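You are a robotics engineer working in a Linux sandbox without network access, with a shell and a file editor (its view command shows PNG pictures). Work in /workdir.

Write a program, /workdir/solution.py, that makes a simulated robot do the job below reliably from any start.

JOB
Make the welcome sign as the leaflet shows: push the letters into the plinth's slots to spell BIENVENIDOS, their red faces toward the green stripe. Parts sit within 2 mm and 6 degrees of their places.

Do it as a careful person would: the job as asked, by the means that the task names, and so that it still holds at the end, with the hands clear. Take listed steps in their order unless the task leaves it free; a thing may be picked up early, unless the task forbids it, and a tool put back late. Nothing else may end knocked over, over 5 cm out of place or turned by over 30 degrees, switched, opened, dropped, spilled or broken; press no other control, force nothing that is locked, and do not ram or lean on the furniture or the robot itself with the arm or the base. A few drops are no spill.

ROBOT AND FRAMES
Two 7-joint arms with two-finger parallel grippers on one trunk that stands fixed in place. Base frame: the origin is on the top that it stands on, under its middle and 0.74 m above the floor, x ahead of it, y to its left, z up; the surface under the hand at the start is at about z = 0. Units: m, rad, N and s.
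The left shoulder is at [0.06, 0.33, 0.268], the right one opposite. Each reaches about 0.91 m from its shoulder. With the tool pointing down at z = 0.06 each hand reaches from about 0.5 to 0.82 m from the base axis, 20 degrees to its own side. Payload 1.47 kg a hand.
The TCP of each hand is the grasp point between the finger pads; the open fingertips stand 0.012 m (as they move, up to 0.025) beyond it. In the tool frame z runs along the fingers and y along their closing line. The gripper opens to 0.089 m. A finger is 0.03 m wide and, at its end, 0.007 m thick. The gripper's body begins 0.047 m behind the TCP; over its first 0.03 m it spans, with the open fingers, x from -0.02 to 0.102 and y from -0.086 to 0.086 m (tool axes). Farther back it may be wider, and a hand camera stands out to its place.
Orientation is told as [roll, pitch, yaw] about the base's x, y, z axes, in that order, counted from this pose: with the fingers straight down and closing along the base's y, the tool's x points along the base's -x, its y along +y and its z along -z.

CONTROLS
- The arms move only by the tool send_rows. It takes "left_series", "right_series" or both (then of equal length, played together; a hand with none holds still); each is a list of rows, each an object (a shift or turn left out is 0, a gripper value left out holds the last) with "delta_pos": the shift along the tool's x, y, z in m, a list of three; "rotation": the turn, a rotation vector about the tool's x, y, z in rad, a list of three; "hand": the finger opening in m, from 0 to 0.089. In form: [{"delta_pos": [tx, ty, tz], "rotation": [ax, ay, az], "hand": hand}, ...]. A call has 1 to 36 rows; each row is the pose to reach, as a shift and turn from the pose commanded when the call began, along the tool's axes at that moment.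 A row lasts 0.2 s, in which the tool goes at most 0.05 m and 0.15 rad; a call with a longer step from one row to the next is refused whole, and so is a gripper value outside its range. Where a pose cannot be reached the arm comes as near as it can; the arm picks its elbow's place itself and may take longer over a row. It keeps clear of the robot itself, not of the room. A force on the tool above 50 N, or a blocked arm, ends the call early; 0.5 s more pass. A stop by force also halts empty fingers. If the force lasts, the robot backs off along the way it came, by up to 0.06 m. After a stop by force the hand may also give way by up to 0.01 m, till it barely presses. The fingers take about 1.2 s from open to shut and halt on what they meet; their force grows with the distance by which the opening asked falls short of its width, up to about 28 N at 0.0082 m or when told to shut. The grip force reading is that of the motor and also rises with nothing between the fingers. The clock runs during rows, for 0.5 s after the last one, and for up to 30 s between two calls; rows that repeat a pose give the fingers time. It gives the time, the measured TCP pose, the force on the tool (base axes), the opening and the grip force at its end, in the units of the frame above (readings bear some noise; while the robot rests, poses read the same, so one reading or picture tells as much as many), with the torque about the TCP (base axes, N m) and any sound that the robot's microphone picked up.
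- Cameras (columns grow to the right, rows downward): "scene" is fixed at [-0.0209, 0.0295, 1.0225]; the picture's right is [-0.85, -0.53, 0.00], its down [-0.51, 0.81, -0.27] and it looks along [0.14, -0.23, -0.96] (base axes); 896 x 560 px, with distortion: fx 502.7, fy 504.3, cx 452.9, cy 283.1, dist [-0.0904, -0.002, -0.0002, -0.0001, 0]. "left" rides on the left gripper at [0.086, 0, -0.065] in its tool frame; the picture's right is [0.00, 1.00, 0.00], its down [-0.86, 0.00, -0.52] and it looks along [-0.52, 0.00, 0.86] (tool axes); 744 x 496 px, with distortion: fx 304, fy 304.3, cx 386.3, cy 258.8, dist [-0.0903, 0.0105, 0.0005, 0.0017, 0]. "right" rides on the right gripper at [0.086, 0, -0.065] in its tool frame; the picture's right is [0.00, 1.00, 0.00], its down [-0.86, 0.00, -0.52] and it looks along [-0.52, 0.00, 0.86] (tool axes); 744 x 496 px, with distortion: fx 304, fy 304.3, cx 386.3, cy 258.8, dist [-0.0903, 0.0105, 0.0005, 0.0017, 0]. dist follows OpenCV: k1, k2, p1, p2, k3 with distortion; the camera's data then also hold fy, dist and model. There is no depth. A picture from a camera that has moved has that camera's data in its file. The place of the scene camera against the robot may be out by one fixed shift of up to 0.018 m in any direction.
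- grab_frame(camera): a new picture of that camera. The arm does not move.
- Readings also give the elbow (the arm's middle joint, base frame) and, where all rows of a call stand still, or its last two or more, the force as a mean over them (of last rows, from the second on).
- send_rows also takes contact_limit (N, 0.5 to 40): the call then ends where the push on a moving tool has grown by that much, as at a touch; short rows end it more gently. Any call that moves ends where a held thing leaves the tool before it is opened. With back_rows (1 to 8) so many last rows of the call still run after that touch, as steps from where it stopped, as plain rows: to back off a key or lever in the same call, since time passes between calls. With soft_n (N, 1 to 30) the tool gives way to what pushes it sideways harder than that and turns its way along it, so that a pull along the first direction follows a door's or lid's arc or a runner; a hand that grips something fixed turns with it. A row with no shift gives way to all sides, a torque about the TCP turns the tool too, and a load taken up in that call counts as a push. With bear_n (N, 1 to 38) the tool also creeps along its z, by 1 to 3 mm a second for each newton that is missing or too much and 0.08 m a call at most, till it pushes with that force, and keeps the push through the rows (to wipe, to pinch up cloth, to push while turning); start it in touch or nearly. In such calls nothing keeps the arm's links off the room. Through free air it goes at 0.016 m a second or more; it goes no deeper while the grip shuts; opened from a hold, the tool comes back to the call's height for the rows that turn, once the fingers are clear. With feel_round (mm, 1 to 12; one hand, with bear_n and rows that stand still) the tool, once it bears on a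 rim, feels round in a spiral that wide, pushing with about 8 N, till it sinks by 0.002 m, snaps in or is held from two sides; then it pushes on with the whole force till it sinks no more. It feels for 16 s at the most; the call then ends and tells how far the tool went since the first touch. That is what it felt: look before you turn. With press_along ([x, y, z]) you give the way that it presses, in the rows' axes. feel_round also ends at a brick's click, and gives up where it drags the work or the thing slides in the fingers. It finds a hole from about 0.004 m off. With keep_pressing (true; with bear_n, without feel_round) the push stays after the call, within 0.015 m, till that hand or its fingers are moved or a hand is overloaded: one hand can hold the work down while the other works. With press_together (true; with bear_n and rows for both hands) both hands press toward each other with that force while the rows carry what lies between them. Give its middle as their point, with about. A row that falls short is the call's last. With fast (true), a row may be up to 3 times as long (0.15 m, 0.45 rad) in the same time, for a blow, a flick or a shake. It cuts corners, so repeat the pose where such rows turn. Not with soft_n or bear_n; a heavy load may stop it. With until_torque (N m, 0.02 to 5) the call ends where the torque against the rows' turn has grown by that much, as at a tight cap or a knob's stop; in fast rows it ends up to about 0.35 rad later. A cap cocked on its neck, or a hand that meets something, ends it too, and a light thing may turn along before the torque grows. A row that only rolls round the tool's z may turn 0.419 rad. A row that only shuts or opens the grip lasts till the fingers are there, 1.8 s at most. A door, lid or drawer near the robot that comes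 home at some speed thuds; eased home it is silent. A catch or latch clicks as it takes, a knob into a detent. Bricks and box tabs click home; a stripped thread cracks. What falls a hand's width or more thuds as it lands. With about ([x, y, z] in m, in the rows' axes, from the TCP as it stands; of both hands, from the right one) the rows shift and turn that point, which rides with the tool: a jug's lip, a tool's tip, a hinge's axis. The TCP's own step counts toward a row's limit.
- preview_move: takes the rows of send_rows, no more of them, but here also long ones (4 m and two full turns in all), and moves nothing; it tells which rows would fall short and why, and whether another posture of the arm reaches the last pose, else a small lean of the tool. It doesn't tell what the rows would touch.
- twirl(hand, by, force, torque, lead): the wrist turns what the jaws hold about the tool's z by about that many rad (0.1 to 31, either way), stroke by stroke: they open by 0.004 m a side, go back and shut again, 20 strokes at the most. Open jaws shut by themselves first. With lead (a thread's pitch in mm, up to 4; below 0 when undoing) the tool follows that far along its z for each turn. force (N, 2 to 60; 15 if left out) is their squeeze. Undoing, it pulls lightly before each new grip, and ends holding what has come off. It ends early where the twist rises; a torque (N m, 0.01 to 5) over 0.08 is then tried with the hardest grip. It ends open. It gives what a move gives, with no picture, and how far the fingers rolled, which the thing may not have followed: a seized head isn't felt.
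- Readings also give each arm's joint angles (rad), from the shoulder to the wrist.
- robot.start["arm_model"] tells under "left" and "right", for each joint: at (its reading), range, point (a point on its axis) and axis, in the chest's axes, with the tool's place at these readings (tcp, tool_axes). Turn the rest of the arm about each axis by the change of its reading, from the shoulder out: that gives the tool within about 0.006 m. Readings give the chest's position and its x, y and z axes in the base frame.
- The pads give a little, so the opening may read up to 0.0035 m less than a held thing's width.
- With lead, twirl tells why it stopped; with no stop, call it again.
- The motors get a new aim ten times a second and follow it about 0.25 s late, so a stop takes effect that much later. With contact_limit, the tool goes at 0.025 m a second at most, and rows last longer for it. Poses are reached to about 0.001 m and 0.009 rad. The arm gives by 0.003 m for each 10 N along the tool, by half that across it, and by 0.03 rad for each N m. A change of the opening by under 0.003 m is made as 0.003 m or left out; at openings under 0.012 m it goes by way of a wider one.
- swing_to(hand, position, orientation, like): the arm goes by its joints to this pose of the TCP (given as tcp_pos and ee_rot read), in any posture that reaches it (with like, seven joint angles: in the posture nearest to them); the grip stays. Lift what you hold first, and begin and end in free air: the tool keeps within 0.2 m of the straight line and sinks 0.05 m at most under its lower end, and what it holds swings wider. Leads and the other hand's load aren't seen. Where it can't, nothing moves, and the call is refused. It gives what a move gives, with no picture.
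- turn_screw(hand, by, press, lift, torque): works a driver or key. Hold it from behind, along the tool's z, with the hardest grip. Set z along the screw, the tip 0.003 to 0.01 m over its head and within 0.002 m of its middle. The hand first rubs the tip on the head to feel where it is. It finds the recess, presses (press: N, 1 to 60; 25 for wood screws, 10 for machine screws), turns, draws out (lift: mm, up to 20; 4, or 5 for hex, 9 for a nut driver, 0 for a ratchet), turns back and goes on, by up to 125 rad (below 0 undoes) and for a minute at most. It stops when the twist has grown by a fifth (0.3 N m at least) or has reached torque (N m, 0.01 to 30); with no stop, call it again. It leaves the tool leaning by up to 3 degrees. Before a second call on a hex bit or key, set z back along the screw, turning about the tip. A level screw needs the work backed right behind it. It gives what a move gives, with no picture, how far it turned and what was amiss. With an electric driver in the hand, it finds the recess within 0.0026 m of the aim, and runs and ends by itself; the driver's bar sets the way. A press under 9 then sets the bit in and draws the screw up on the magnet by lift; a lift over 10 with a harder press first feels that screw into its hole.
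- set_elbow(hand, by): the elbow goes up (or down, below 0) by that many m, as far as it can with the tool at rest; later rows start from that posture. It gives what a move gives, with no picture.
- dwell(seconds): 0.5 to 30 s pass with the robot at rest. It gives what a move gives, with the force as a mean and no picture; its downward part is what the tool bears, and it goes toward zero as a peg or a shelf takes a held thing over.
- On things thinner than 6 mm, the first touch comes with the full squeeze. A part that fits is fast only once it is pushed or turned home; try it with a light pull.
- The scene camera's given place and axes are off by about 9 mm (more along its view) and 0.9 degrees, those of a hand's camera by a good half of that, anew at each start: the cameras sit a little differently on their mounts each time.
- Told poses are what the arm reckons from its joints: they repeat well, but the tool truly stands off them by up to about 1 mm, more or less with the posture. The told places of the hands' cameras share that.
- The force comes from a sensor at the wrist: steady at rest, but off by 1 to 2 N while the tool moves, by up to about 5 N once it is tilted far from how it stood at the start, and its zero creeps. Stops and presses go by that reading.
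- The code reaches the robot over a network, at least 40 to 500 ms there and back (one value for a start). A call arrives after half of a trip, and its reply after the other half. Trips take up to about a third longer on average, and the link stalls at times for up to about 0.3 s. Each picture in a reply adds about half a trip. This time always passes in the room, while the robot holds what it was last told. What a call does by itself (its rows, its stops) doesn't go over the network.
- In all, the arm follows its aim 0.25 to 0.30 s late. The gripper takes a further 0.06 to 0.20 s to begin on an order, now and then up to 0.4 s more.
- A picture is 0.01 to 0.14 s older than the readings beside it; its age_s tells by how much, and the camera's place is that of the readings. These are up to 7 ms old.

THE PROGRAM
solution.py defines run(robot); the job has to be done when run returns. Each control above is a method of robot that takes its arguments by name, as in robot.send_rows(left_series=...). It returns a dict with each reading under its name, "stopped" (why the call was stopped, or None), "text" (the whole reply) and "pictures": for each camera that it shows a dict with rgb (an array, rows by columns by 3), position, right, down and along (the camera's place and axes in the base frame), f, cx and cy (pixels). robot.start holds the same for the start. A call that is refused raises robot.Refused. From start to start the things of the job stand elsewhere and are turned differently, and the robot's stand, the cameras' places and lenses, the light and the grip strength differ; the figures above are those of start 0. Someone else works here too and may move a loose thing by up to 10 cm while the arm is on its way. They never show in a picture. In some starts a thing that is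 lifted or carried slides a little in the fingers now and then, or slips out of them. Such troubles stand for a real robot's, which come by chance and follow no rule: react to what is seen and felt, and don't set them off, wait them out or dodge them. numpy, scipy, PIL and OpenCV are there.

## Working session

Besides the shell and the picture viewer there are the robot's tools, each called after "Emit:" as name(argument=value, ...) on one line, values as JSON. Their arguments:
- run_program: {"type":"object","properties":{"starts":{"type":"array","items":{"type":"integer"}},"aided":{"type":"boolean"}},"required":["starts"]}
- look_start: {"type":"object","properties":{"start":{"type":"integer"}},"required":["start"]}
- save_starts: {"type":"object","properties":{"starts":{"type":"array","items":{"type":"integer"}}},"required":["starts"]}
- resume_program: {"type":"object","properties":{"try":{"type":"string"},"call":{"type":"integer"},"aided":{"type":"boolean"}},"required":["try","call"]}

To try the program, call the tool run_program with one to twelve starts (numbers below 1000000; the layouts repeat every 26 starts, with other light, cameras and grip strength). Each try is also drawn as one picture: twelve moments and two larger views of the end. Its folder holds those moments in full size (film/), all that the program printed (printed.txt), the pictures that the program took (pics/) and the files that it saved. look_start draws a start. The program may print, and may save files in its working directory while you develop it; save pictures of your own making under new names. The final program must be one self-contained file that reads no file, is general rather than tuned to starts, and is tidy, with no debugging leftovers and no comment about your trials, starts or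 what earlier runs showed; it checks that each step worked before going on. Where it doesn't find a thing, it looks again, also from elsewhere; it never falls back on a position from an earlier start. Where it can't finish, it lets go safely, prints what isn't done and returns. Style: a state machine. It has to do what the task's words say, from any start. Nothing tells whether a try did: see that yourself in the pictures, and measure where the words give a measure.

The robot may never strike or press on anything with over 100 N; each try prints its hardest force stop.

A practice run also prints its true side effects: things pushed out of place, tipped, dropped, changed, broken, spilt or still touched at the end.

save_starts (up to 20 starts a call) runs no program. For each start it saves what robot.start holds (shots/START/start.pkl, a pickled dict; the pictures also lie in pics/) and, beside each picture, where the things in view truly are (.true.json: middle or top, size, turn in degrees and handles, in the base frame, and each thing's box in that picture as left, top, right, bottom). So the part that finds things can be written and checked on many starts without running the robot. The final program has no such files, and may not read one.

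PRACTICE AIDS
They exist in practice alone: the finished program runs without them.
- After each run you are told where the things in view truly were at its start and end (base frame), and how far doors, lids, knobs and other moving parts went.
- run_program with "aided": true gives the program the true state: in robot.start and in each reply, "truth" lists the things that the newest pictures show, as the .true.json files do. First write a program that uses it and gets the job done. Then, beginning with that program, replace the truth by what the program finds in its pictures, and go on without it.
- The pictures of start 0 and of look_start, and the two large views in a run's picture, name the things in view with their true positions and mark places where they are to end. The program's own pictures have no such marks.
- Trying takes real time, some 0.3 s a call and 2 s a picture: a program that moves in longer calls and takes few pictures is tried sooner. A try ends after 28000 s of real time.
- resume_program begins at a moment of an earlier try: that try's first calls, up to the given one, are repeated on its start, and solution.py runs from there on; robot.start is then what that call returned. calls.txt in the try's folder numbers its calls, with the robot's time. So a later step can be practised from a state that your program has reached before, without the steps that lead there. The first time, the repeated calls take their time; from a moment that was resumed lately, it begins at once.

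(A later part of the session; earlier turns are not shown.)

```bash
cd /workdir; ls; ls dev dev/src; wc -l dev/src/*.py; cat dev/build.sh; cat dev/devlog.py; cat dev/exp8.py; cat /tmp/sub.py
```

```text
__pycache__
dev
pics
runs
shots
solution.py
start0
dev:
base.py
build.sh
crop.py
dev_samples.py
devlog.py
exp1.py
exp2.py
exp3.py
exp4.py
exp5.py
exp6.py
exp7.py
exp8.py
glyphs.pkl
kin.py
lib.py
m1.png
m2.png
m3.png
model.py
mont.py
ovl.py
src
src_v24

dev/src:
a_head.py
b_kin.py
c_plan.py
d_vision.py
e_plinth.py
f1_letters.py
f2_racks.py
f3_hold.py
f4_loose.py
f5_grasps.py
g_arm.py
h_job.py
    83 dev/src/a_head.py
   143 dev/src/b_kin.py
   180 dev/src/c_plan.py
   192 dev/src/d_vision.py
   140 dev/src/e_plinth.py
    96 dev/src/f1_letters.py
    98 dev/src/f2_racks.py
    79 dev/src/f3_hold.py
   255 dev/src/f4_loose.py
   166 dev/src/f5_grasps.py
   169 dev/src/g_arm.py
   687 dev/src/h_job.py
  2288 total
#!/bin/bash
# usage: build.sh [extra files...]  -> solution.py
cd /workdir; cat dev/src/*.py "$@" > solution.py; python3 -m py_compile solution.py


import pickle as _pk, time as _tm, traceback as _tb
np.set_printoptions(precision=4, suppress=True, linewidth=220)
_LOG=[];TRUTH={};_OUT=[]
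def NOTE(*a): _OUT.append(' '.join(map(str,a)))
_print=print
def print(*a): NOTE('>>>',*a);_print(*a)
_call=Cell.call
def _logged(self, control, **a):
    try: r=_call(self, control, **a)
    except Setback as e:
        NOTE('   !!',e);_LOG.append(dict(control=control,args=a,refused=str(e)));raise
    if 'truth' in r: TRUTH['now']=r['truth']
    e=dict(control=control,args=a,reply={k:v for k,v in r.items() if k!='pictures'},tools={h:self.arms[h].tool for h in HANDS},joints={h:self.arms[h].joints for h in HANDS},gaps={h:self.arms[h].gap for h in HANDS},mounts={h:self.arms[h].mount for h in HANDS},n=len(_LOG)+1,job=_snap())
    _LOG.append(e)
    if control=='grab_frame':
        T=self.arms[a['camera']].tool if a['camera']!='scene' else np.eye(4)
        near=[t for t in r.get('truth',[]) if 'letter' in t['name'] and np.linalg.norm(np.array(t['centre'])-apply(T,(0,0,0.032)))<0.03]
        NOTE(f"   #{len(_LOG)} pic {a['camera']}", *[(t['name'][11:],'in tool',(apply(inverse(T),t['centre'])*1000).round(1),t['tilt']) for t in near])
    elif control=='dwell': pass
    elif control=='preview_move':
        NOTE(f"   #{len(_LOG)} preview {r['text'][:200]}")
    else:
        h=a.get('hand') or ('left' if 'left_series' in a else 'right')
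        extra=[l[:120] for l in r['text'].split('\n') if not l.startswith(('left_','right_','clock','chest','head','pictures','truth','stopped')) and 'joints allow' not in l]
        mm=lambda v:' '.join('%.1f'%(x*1000) for x in v)
        NOTE(f"   #{len(_LOG)} {r['clock']} {control[:5]} {h[0]} [{mm(r[h+'_tcp_pos'])}] [{' '.join('%.1f'%x for x in np.degrees(r[h+'_ee_rot']))}] F{r[h+'_force']} g{r[h+'_finger_gap']*1000:.1f}", f"q{np.round(r[h+'_joint angles'],1).tolist()}".replace(' ','') if control=='swing_to' else '', ' '.join(f'{k[:4]}={v}' for k,v in a.items() if k in('contact_limit','bear_n','feel_round','soft_n')), (r['stopped'] or '').split(': ',1)[-1].split(';')[0][:70], *extra)
    return r
Cell.call=_logged
_JOB=[]
def _snap():
    if not _JOB: return {}
    j=_JOB[0];return dict(plinth=j.plinth,filled=11-len(j.empty),empty=list(j.empty),hold=j.hold,letter=j.letter and j.letter.glyph.name,racks=list(j.racks),stock=[(l.glyph.name,l.place) for l in j.stock],easel=j.space.far_side,leaflet=j.space.leaflet and tuple(j.space.leaflet),place=j.letter and j.letter.place)
def run(robot):
    try:
        _JOB.append(SignMaker(robot))
        if '_run' in globals(): _run(_JOB[0])
        else: _JOB[0].run()
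    except Exception: print(_tb.format_exc())
    _pk.dump(_LOG,open('log.pkl','wb'));open('notes.txt','w').write('\n'.join(_OUT)+'\n')
    _print('filled',11-len(_JOB[0].empty),'calls',len(_LOG),'clock',_JOB[0].cell.readings['clock'])
def down(x,y,z,yaw,pitch=0,roll=0): return tool_pose((x,y,z),np.radians([roll,pitch,yaw]))
def _truth_near(p):
    T=[t for t in TRUTH.get('now',[]) if 'letter' in t['name']]
    if not T: return None
    t=min(T,key=lambda t:np.linalg.norm(np.array(t['centre'])-p));return t['name'][11:],((p-np.array(t['centre']))*1000).round(1).tolist(),t['tilt']
_pg=SignMaker.plan_gathering
def _pg2(job,*a):
    P=job.letter.place;NOTE('   vs truth',_truth_near(apply(P,LETTER_MIDDLE)),'tilt %.0f'%np.degrees(np.arccos(np.clip(P[2,2],-1,1))));return _pg(job,*a)
SignMaker.plan_gathering=_pg2
_rng=np.random.default_rng(int(_tm.time()*1000))
def _drop(job):
    arm=job.arm
    goal=arm.best_of(*job.putting_postures(arm.hand,job.hold))
    route=[arm.joints]+job.space.route(arm.hand,arm.joints,goal,arm.other.joints)
    u=_rng.random()
    if u<0.1 and arm.tool[2,2]<-0.99 and arm.tool[2,3]<0.2:
        arm.go(raised(arm.aim,-_rng.uniform(0.0,0.06)))
        arm.send([{"hand":0.016}]);return
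    if u>0.75:
        for via in route[1:]: arm.swing(via)
        arm.go(job.beside_slot(_rng.uniform(0.02,0.09))@inverse(job.hold));arm.send([{"hand":0.016}]);return
    L=np.array([np.linalg.norm(tool_at(arm.hand,a)[:3,3]-tool_at(arm.hand,b)[:3,3])+0.02 for a,b in zip(route,route[1:])])
    k=_rng.choice(len(L),p=L/L.sum());s=_rng.uniform(0,0.9)
    for via in route[1:k+1]: arm.swing(via)
    q=route[k]+s*(route[k+1]-route[k])
    arm.swing(q)
    q2=q+(route[k+1]-q)*min(1,0.09/(L[k]*(1-s)))
    move=inverse(arm.aim)@tool_at(arm.hand,q2);n=max(3,int(np.ceil(np.linalg.norm(turn_of(move))/0.14)))
    arm.send([{"delta_pos":(move[:3,3]*i/n).tolist(),"rotation":(turn_of(move)*i/n).tolist(),**({"hand":0.016} if i==2 else {})} for i in range(1,n+1)])
    arm.aim=arm.tool
_carry=SignMaker.carry;_dropped=set();_P=0.45
def _c(job):
    if job.empty[0] in _dropped: return _carry(job)
    _dropped.add(job.empty[0])
    if _rng.random()>_P: return _carry(job)
    _drop(job);job.arm.grip(0.0);job.setbacks-=1;job.fumbles-=1
    raise Setback('INJECTED '+job.letter.glyph.name)
SignMaker.carry=_c
def sub(path, old, new, n=1):
    path='/workdir/dev/src/'+path if '/' not in path else path
    s=open(path).read(); assert s.count(old)==n,(path,old,s.count(old)); open(path,'w').write(s.replace(old,new))
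```

```bash
cd /workdir; cat dev/src/a_head.py dev/src/b_kin.py dev/src/c_plan.py
```

```text
"""Builds the BIENVENIDOS sign: takes the letters from their racks and pushes them into the plinth.

Units are m, rad and N.  A pose is a 4 x 4 matrix in the robot's base frame.
"""
from collections import namedtuple
from enum import Enum, auto
from itertools import islice, product

import cv2
import numpy as np
from scipy.optimize import least_squares, linear_sum_assignment
from scipy.sparse.csgraph import dijkstra
from scipy.spatial.transform import Rotation

HANDS = ("left", "right")
UP = np.array([0.0, 0.0, 1.0])


# ---------------------------------------------------------------------------------------------
# Poses
# ---------------------------------------------------------------------------------------------

TOOL_DOWN = np.diag([-1.0, 1.0, -1.0])


def pose(shift=(0, 0, 0), turn=(0, 0, 0)):
    """The pose with this shift and this rotation vector."""
    result = np.eye(4)
    result[:3, :3] = cv2.Rodrigues(np.array(turn, float))[0]
    result[:3, 3] = shift
    return result


def tool_pose(position, angles):
    """The pose of a tool that is told as a position and roll, pitch and yaw."""
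    result = pose(position)
    result[:3, :3] = Rotation.from_euler("xyz", angles).as_matrix() @ TOOL_DOWN
    return result


def shifted(frame, shift):
    return pose(shift) @ frame


def raised(frame, height):
    return shifted(frame, height * UP)


def inverse(frame):
    return np.linalg.inv(frame)


def apply(frame, points):
    return np.asarray(points, float) @ frame[:3, :3].T + frame[:3, 3]


def turn_of(frame):
    return Rotation.from_matrix(frame[:3, :3]).as_rotvec()


def apart(first, second):
    """The distance and the angle between two poses."""
    step = inverse(first) @ second
    return np.linalg.norm(step[:3, 3]), np.linalg.norm(turn_of(step))


def unit(vectors):
    return vectors / (np.linalg.norm(vectors, axis=-1, keepdims=True) + 1e-12)


def dot(first, second):
    return np.einsum("...i,...i->...", first, second)


def lattice(*axes):
    """All combinations of the values along each axis, as an array of points."""
    return np.stack(np.meshgrid(*axes, indexing="ij"), axis=-1)


def wrap(angle):
    return (angle + np.pi) % (2 * np.pi) - np.pi


# ---------------------------------------------------------------------------------------------
# The arms' kinematics and shape.  The left arm is the mirror image of the right one.
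# ---------------------------------------------------------------------------------------------

SHOULDER = np.array([0.06, -0.33, 0.268])
MIRROR = np.diag([1.0, -1.0, 1.0, 1.0])
UPPER_ARM = (0.0525, 0.293)
FOREARM = (0.0775, 0.3425)
WRIST = (0.076, 0.097)
FLANGE_TO_TCP = 0.15
JOINT_LOW = np.array([-3.054, -2.024, -3.054, 0.45, -3.054, -1.658, -3.054])
JOINT_HIGH = np.array([3.054, 2.059, 3.054, 3.159, 3.054, 3.106, 3.054])
LINKS = [pose(shift, (quarters * np.pi / 2, 0, 0)) for shift, quarters in (
    ((0, 0, SHOULDER[2]), 0), ((0, 0, 0), -1), ((0, -UPPER_ARM[1], 0), 1), ((UPPER_ARM[0], 0, 0), 1),
    ((FOREARM[0], -FOREARM[1], 0), 1), ((0, 0, 0), 1), ((*WRIST, 0), -1))]
TOOL = 8

# Capsules: the link's number, two points in the link's frame, the radius.
CAPSULES = np.array([
    (0, 0, 0, 0, 0, 0, 0.16, 0.046),
    (1, 0, 0, -0.11, 0, 0, 0, 0.046),
    (1, 0, -0.012, 0, 0, 0.04, 0, 0.048),
    (2, 0, 0, 0.07, 0, -0.125, 0.07, 0.048),
    (2, 0, -0.125, 0.07, 0, -0.125, 0, 0.048),
    (2, 0, -0.125, 0, 0, -0.19, 0, 0.044),
    (3, 0, 0, -0.1, 0.0525, 0, 0, 0.044),
    (3, 0.0525, 0.015, 0, 0.0525, -0.04, 0, 0.044),
    (4, 0, 0, 0.06, 0.0775, -0.085, 0.06, 0.04),
    (4, 0.0775, -0.085, 0.06, 0.0775, -0.085, 0, 0.042),
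    (4, 0.0775, -0.085, 0, 0.0775, -0.16, 0, 0.04),
    (5, 0, 0, -0.17, 0, 0.055, -0.09, 0.033),
    (5, 0, 0.055, -0.09, 0, 0.055, 0, 0.033),
    (6, 0, 0, 0, 0.076, -0.01, 0, 0.04),
    (6, 0.076, -0.01, 0, 0.076, 0.07, 0, 0.04),
    (TOOL, 0, 0, -0.15, 0, 0, -0.08, 0.04),
    (TOOL, 0, -0.015, -0.08, 0, 0.015, -0.08, 0.038),
    (TOOL, 0.086, 0, -0.072, 0.04, 0, -0.125, 0.022),
    (TOOL, 0, 0, -0.03, 0, 0, 0.035, 0.035)])
CAPSULE_LINK = CAPSULES[:, 0].astype(int)
CAPSULE_RADIUS = CAPSULES[:, 7]
MOVING = slice(3, None)
FINGERS, WHOLE_HAND = 1, 4       # how many of the last capsules they are
OWN_PAIRS = np.array([(i, j) for i, a in enumerate(CAPSULE_LINK) for j, b in enumerate(CAPSULE_LINK)
                      if a <= 3 and b >= 5 and b - a >= 3]).T
# The mast between the arms: foot, plate, pole and head.
MAST = np.array([
    (0, 0, 0, 0, 0, 0.06, 0.05),
    (0.05, 0, 0.1, -0.07, 0, 0.1, 0.03),
    (0, 0, 0.1, -0.12, 0, 0.7, 0.022),
    (-0.1, 0, 0.78, -0.11, 0, 0.78, 0.09)])


def link_frames(hand, joints):
    """The poses of base, links and tool, for each row of joint angles."""
    angles = np.array(joints, float).reshape(-1, 7)
    angles[:, 3] = np.pi - angles[:, 3]
    spins = np.tile(np.eye(4), (len(angles), 7, 1, 1))
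    spins[..., 0, 0] = spins[..., 1, 1] = np.cos(angles)
    spins[..., 1, 0] = np.sin(angles)
    spins[..., 0, 1] = -spins[..., 1, 0]
    frames = np.empty((len(angles), TOOL + 1, 4, 4))
    frames[:, 0] = pose(SHOULDER * (1, 1, 0))
    for joint, link in enumerate(LINKS):
        frames[:, joint + 1] = frames[:, joint] @ link @ spins[:, joint]
    frames[:, TOOL] = frames[:, TOOL - 1] @ pose(FLANGE_TO_TCP * UP)
    if hand == "left":
        frames = MIRROR @ frames
        frames[:, TOOL] = frames[:, TOOL] @ MIRROR
    return frames


def tool_at(hand, joints):
    return link_frames(hand, joints)[0, TOOL]


def postures(hand, tool, count=90):
    """Joint angles that put the tool at this pose, sampled over the last joint."""
    if hand == "left":
        tool = MIRROR @ tool @ MIRROR
    q7 = np.linspace(JOINT_LOW[6], JOINT_HIGH[6], count)
    x6 = np.outer(np.cos(q7), tool[:3, 0]) - np.outer(np.sin(q7), tool[:3, 1])
    z6 = np.cross(x6, tool[:3, 2])
    wrist = tool[:3, 3] - (FLANGE_TO_TCP + WRIST[1]) * tool[:3, 2] - WRIST[0] * x6 - SHOULDER
    reach, outward = np.linalg.norm(wrist, axis=1), unit(wrist)
    upper, fore = np.hypot(*UPPER_ARM), np.hypot(*FOREARM)
    with np.errstate(invalid="ignore", divide="ignore"):
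        bend = np.arccos((upper ** 2 + fore ** 2 - reach ** 2) / (2 * upper * fore))
        bend = (bend - np.arctan2(*UPPER_ARM) - np.arctan2(*FOREARM))[:, None]
        sin, cos = np.sin(bend), np.cos(bend)
        ahead = (UPPER_ARM[0] + FOREARM[0] * cos + FOREARM[1] * sin) / reach[:, None]
        above = (UPPER_ARM[1] + FOREARM[0] * sin - FOREARM[1] * cos) / reach[:, None]
        slant = dot(z6, outward)[:, None]
        across = z6 - slant * outward
        swivel = np.arccos((cos * above - sin * ahead) * slant
                           / ((sin * above + cos * ahead) * np.sqrt(1 - slant ** 2)))
    found = []
    for side in (1, -1):
        spoke = np.cos(swivel) * unit(across) + side * np.sin(swivel) * np.cross(outward, unit(across))
        x3, z3 = ahead * outward + above * spoke, above * outward - ahead * spoke
        y3 = np.cross(z3, x3)
        x4, z5 = cos * x3 + sin * z3, sin * x3 - cos * z3
        x5 = np.cross(z5, z6)
        q1, q2 = np.arctan2(z3[:, 1], z3[:, 0]), np.arccos(np.clip(z3[:, 2], -1, 1))
        q3 = np.arctan2(y3[:, 2], -x3[:, 2])
        rest = (np.pi - bend[:, 0], np.arctan2(-dot(x5, y3), dot(x5, x4)),
                np.arctan2(dot(x6, z5), dot(x6, x5)), q7)
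        found.append(np.column_stack((q1, q2, q3, *rest)))
        found.append(np.column_stack((wrap(q1 + np.pi), -q2, wrap(q3 + np.pi), *rest)))
    found = np.concatenate(found)
    return found[((found > JOINT_LOW) & (found < JOINT_HIGH)).all(axis=1)]


def follow(hand, joints, tool, steps=6):
    """The joint angles that each given posture comes to when its tool goes straight to a pose (or each to its own)."""
    joints = np.array(joints, float).reshape(-1, 7)
    senses = np.array([1, 1, 1, -1, 1, 1, 1])[:, None] * (-1 if hand == "left" else 1)
    for share in [1 / left for left in range(steps, 0, -1)] + [1, 1]:
        frames = link_frames(hand, joints)
        axes, tips = frames[:, 1:TOOL, :3, 2] * senses, frames[:, TOOL, :3, 3]
        rates = np.concatenate((np.cross(axes, tips[:, None] - frames[:, 1:TOOL, :3, 3]), axes), axis=2)
        turns = Rotation.from_matrix(tool[..., :3, :3] @ frames[:, TOOL, :3, :3].transpose(0, 2, 1))
        error = np.concatenate((tool[..., :3, 3] - tips, turns.as_rotvec()), axis=1)
        weights = np.linalg.solve(rates.transpose(0, 2, 1) @ rates + 1e-5 * np.eye(6), error[..., None])
        joints = joints + share * (rates @ weights)[..., 0]
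    return joints


def capsule_ends(frames):
    links = frames[:, CAPSULE_LINK]
    return [np.einsum("ncij,cj->nci", links[..., :3, :3], CAPSULES[:, i:i + 3]) + links[..., :3, 3]
            for i in (1, 4)]


def segment_distance(a, b, c, d):
    """The distance between the segments from a to b and from c to d."""
    u, v, w = b - a, d - c, a - c
    uu, uv, vv, uw, vw = dot(u, u), dot(u, v), dot(v, v), dot(u, w), dot(v, w)
    s = np.clip((uv * vw - vv * uw) / (uu * vv - uv * uv + 1e-12), 0, 1)
    t = np.clip((uv * s + vw) / vv, 0, 1)
    s = np.clip((uv * t - uw) / uu, 0, 1)
    return np.linalg.norm(w + s[..., None] * u - t[..., None] * v, axis=-1)


# ---------------------------------------------------------------------------------------------
# Planning
# ---------------------------------------------------------------------------------------------

ROBOT_MARGIN = 0.02             # what the arm's controller keeps between parts of the robot
AMPLE = 0.022                   # more clearance than this is no better
WORK_HEIGHT = 0.1               # letters on the plinth stand no higher
HOVER_HEIGHT = 0.19             # of the TCP: a held letter passes over the standing ones
LEAFLET_WIDTH, LEAFLET_LENGTH, LEAFLET_SLOPE = 0.42, 0.31, np.radians(60)
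REACH_AHEAD = 0.55              # the arms stay within the bench's depth ...
REACH_ASIDE = 0.73              # ... and this far to either side


# The leaflet's easel: the pose of the middle of its foot, with x along it and y away from the robot.
Easel = namedtuple("Easel", "foot half_width")


class Space:
    """What the arms have to keep clear of.

    The work lies below WORK_HEIGHT.  Until the leaflet has been found, room is left for it all along
    the far side of the work, and outside of the left shoulder for whatever else stands on the bench.
    """

    def __init__(self):
        self.far_side = 0.26
        self.leaflet = None
        self.rng = np.random.default_rng(0)
        self.variety = 0.0          # above zero, the choice between postures is partly left to chance

    @property
    def easel(self):
        return self.leaflet or Easel(pose((self.far_side + 0.015, 0, 0), -np.pi / 2 * UP), 2.0)

    def room_clearance(self, points):
        x, y, z = np.moveaxis(points, -1, 0)
        foot, half_width = self.easel
        along, behind, _ = np.moveaxis(apply(inverse(foot), points), -1, 0)
        sin, cos = np.sin(LEAFLET_SLOPE), np.cos(LEAFLET_SLOPE)
        easel = np.maximum.reduce((z * cos - behind * sin, z - LEAFLET_LENGTH * sin, abs(along) - half_width))
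        neighbours = np.maximum(0.42 - y, z - 0.2)
        return np.minimum.reduce((z - WORK_HEIGHT, easel, neighbours, REACH_AHEAD - x, REACH_ASIDE - abs(y)))

    def clearance(self, hand, joints, other=None, lowered=0):
        """The least clearance of each posture.

        other is the other arm's posture, or None to count its column alone.  lowered tells how many
        of the hand's capsules may be down among the parts.
        """
        joints = np.reshape(joints, (-1, 7))
        a, b = capsule_ends(link_frames(hand, joints))
        i, j = OWN_PAIRS
        own = segment_distance(a[:, i], b[:, i], a[:, j], b[:, j]) - CAPSULE_RADIUS[i] - CAPSULE_RADIUS[j]
        c, d = capsule_ends(link_frames(other_hand(hand), np.zeros(7) if other is None else other))
        fixed = np.column_stack((c[0], d[0], CAPSULE_RADIUS))
        if other is None:
            fixed = np.vstack((fixed[:2], fixed[1] + (0, 0, 0.1, 0, 0, 0, 0.014)))
        fixed = np.vstack((fixed, MAST))
        a, b, radius = a[:, MOVING], b[:, MOVING], CAPSULE_RADIUS[MOVING]
        robot = segment_distance(a[:, :, None], b[:, :, None], fixed[:, :3], fixed[:, 3:6]) - fixed[:, 6]
        robot = np.minimum(own.min(axis=1), (robot.min(axis=2) - radius).min(axis=1)) - ROBOT_MARGIN
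        room = np.minimum(self.room_clearance(a), self.room_clearance(b)) - radius
        if lowered:
            room = room[:, :-lowered] + 0.01
        joint_ends = 0.12 * np.minimum(joints - JOINT_LOW, JOINT_HIGH - joints).min(axis=1)
        return np.minimum.reduce((robot, room.min(axis=1), joint_ends))

    def merit(self, clearances):
        return np.minimum(clearances, AMPLE) + self.rng.normal(0, self.variety, len(clearances))

    def working_postures(self, hand, way, other, lowered=FINGERS):
        """The postures from which the tool can go straight from pose to pose of a way, and their clearances."""
        firsts = lasts = postures(hand, way[0])
        clearances = self.clearance(hand, firsts, other, lowered) if len(firsts) else np.zeros(0)
        for tool in way[1:]:
            firsts, lasts, clearances = (column[clearances > 0] for column in (firsts, lasts, clearances))
            if not len(firsts):
                break
            reached = follow(hand, lasts, tool)
            missed = np.linalg.norm(link_frames(hand, reached)[:, TOOL, :3, 3] - tool[:3, 3], axis=1)
            for joints in ((lasts + reached) / 2, reached):
                clearances = np.minimum(clearances, self.clearance(hand, joints, other, lowered))
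            clearances[(missed > 0.001) | (abs(reached - lasts).max(axis=1) > 0.9)] = 0
            lasts = reached
        return firsts[clearances > 0], clearances[clearances > 0]

    def swing_costs(self, hand, starts, ends, is_clear, samples):
        """The cost of each straight way in joint space from starts to ends; zero where it is blocked.

        A way is cheap if the joints turn little and the tool stays low, upright and over the bench.
        """
        starts, ends = np.broadcast_arrays(np.reshape(starts, (-1, 7)), np.reshape(ends, (-1, 7)))
        shares = np.linspace(0, 1, samples + 2)
        joints = starts[:, None] + shares[:, None] * (ends - starts)[:, None]
        tools = link_frames(hand, joints)[:, TOOL].reshape(len(starts), -1, 4, 4)
        tips = tools[..., :3, 3]
        first, last = tips[:, :1], tips[:, -1:]
        stray = segment_distance(tips, tips + 1e-6, first, last + 1e-6).max(axis=1)
        sink = np.minimum(first, last)[:, 0, 2] - tips[..., 2].min(axis=1)
        usable = (stray < 0.165) & (sink < 0.03)
        if usable.any():
            usable[usable] = is_clear(joints[usable, 1:-1].reshape(-1, 7)).reshape(-1, samples).all(axis=1)
        x, y, z = np.moveaxis(tips, -1, 0)
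        astray = sum(np.maximum(beyond, 0) for beyond in (z - 0.2, 0.13 - x, x - self.far_side, abs(y) - 0.55))
        spans = abs(ends - starts)
        effort = 0.5 + spans.max(axis=1) + 0.1 * spans.sum(axis=1)
        return usable * effort * (1 + (12 * astray + 2 * (1 + tools[..., 2, 2])).mean(axis=1))

    def route(self, hand, start, goal, other):
        """The postures to swing through from start to goal, the goal included; or None."""
        at_ends = self.clearance(hand, (start, goal), other) - 0.004

        def is_clear(joints):
            """Whether some postures keep their distance; near a tight start or goal, less will do."""
            near_ends = (at_ends + 0.02 * abs(joints[:, None] - (start, goal)).max(axis=-1)).min(axis=1)
            return self.clearance(hand, joints, other) > np.minimum(near_ends, np.clip(at_ends.min(), 0.005, 0.016))

        if 0 < self.swing_costs(hand, start, goal, is_clear, 30)[0] < 3 + abs(goal - start).max():
            return [goal]
        for count in (70, 140, 280):
            nodes = np.vstack((start, goal, self.via_postures(hand, start, goal, other, count)))
            i, j = np.triu_indices(len(nodes), 1)
            tried = (abs(nodes[i] - nodes[j]).max(axis=1) < 2.4) | (i < 2)
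            i, j = i[tried], j[tried]
            graph = np.zeros((len(nodes), len(nodes)))
            for part in np.array_split(np.arange(len(i)), len(i) // 500 + 1):
                graph[i[part], j[part]] = self.swing_costs(hand, nodes[i[part]], nodes[j[part]], is_clear, 3)
            while True:
                onward = dijkstra(graph, directed=False, indices=1, return_predecessors=True)[1]
                if onward[0] < 0:
                    break
                way = [0]
                while way[-1] != 1:
                    way.append(onward[way[-1]])
                way = np.array(way)
                blocked = self.swing_costs(hand, nodes[way[:-1]], nodes[way[1:]], is_clear, 24) == 0
                if not blocked.any():
                    return list(nodes[way[1:]])
                graph[way[:-1][blocked], way[1:][blocked]] = graph[way[1:][blocked], way[:-1][blocked]] = 0
        return None

    def via_postures(self, hand, start, goal, other, count):
        """Clear postures from about the way between two others, most of them low and upright."""
        rng, draws = self.rng, count * 40
        shares = np.clip(rng.uniform(-0.2, 1.2, (draws, 1)) + rng.normal(0, 0.2, (draws, 7)), 0, 1)
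        spread = rng.uniform(0.1, 0.2 + count / 250, (draws, 1))
        vias = start + shares * (goal - start) + rng.normal(0, spread, shares.shape)
        low = vias[:count * 10]
        tools = link_frames(hand, low)[:, TOOL]
        righting = np.cross(tools[:, :3, 2], -UP) * rng.uniform(0.7, 1.1, (len(low), 1))
        tools[:, :3, :3] = Rotation.from_rotvec(righting).as_matrix() @ tools[:, :3, :3]
        tools[:, 0, 3] = np.clip(tools[:, 0, 3], 0.15, self.far_side + 0.02)
        tools[:, 2, 3] = rng.uniform(0.195, 0.26, len(low))
        groups = []
        for group, share in ((follow(hand, low, tools, 3), 0.6), (vias[count * 10:], 0.4)):
            group = np.clip(group, JOINT_LOW + 0.2, JOINT_HIGH - 0.2)
            group = group[link_frames(hand, group)[:, TOOL, 2, 2] < 0][:count * 8]
            groups.append(group[self.clearance(hand, group, other) > 0.02][:int(count * share)])
        return np.vstack(groups)


def hovering(tool):
    return raised(tool, HOVER_HEIGHT - tool[2, 3])


def backed(tool, distance):
    return tool @ pose(-distance * UP)


def detour(first, second):
    """How much clearance it is worth to be spared the way between two postures."""
    spans = abs(first - second)
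    wrist_flips = first[..., 5] * second[..., 5] < 0
    return 0.002 * spans.max(axis=-1) + 0.0006 * spans.sum(axis=-1) + 0.006 * wrist_flips


def other_hand(hand):
    return HANDS[1 - HANDS.index(hand)]
```

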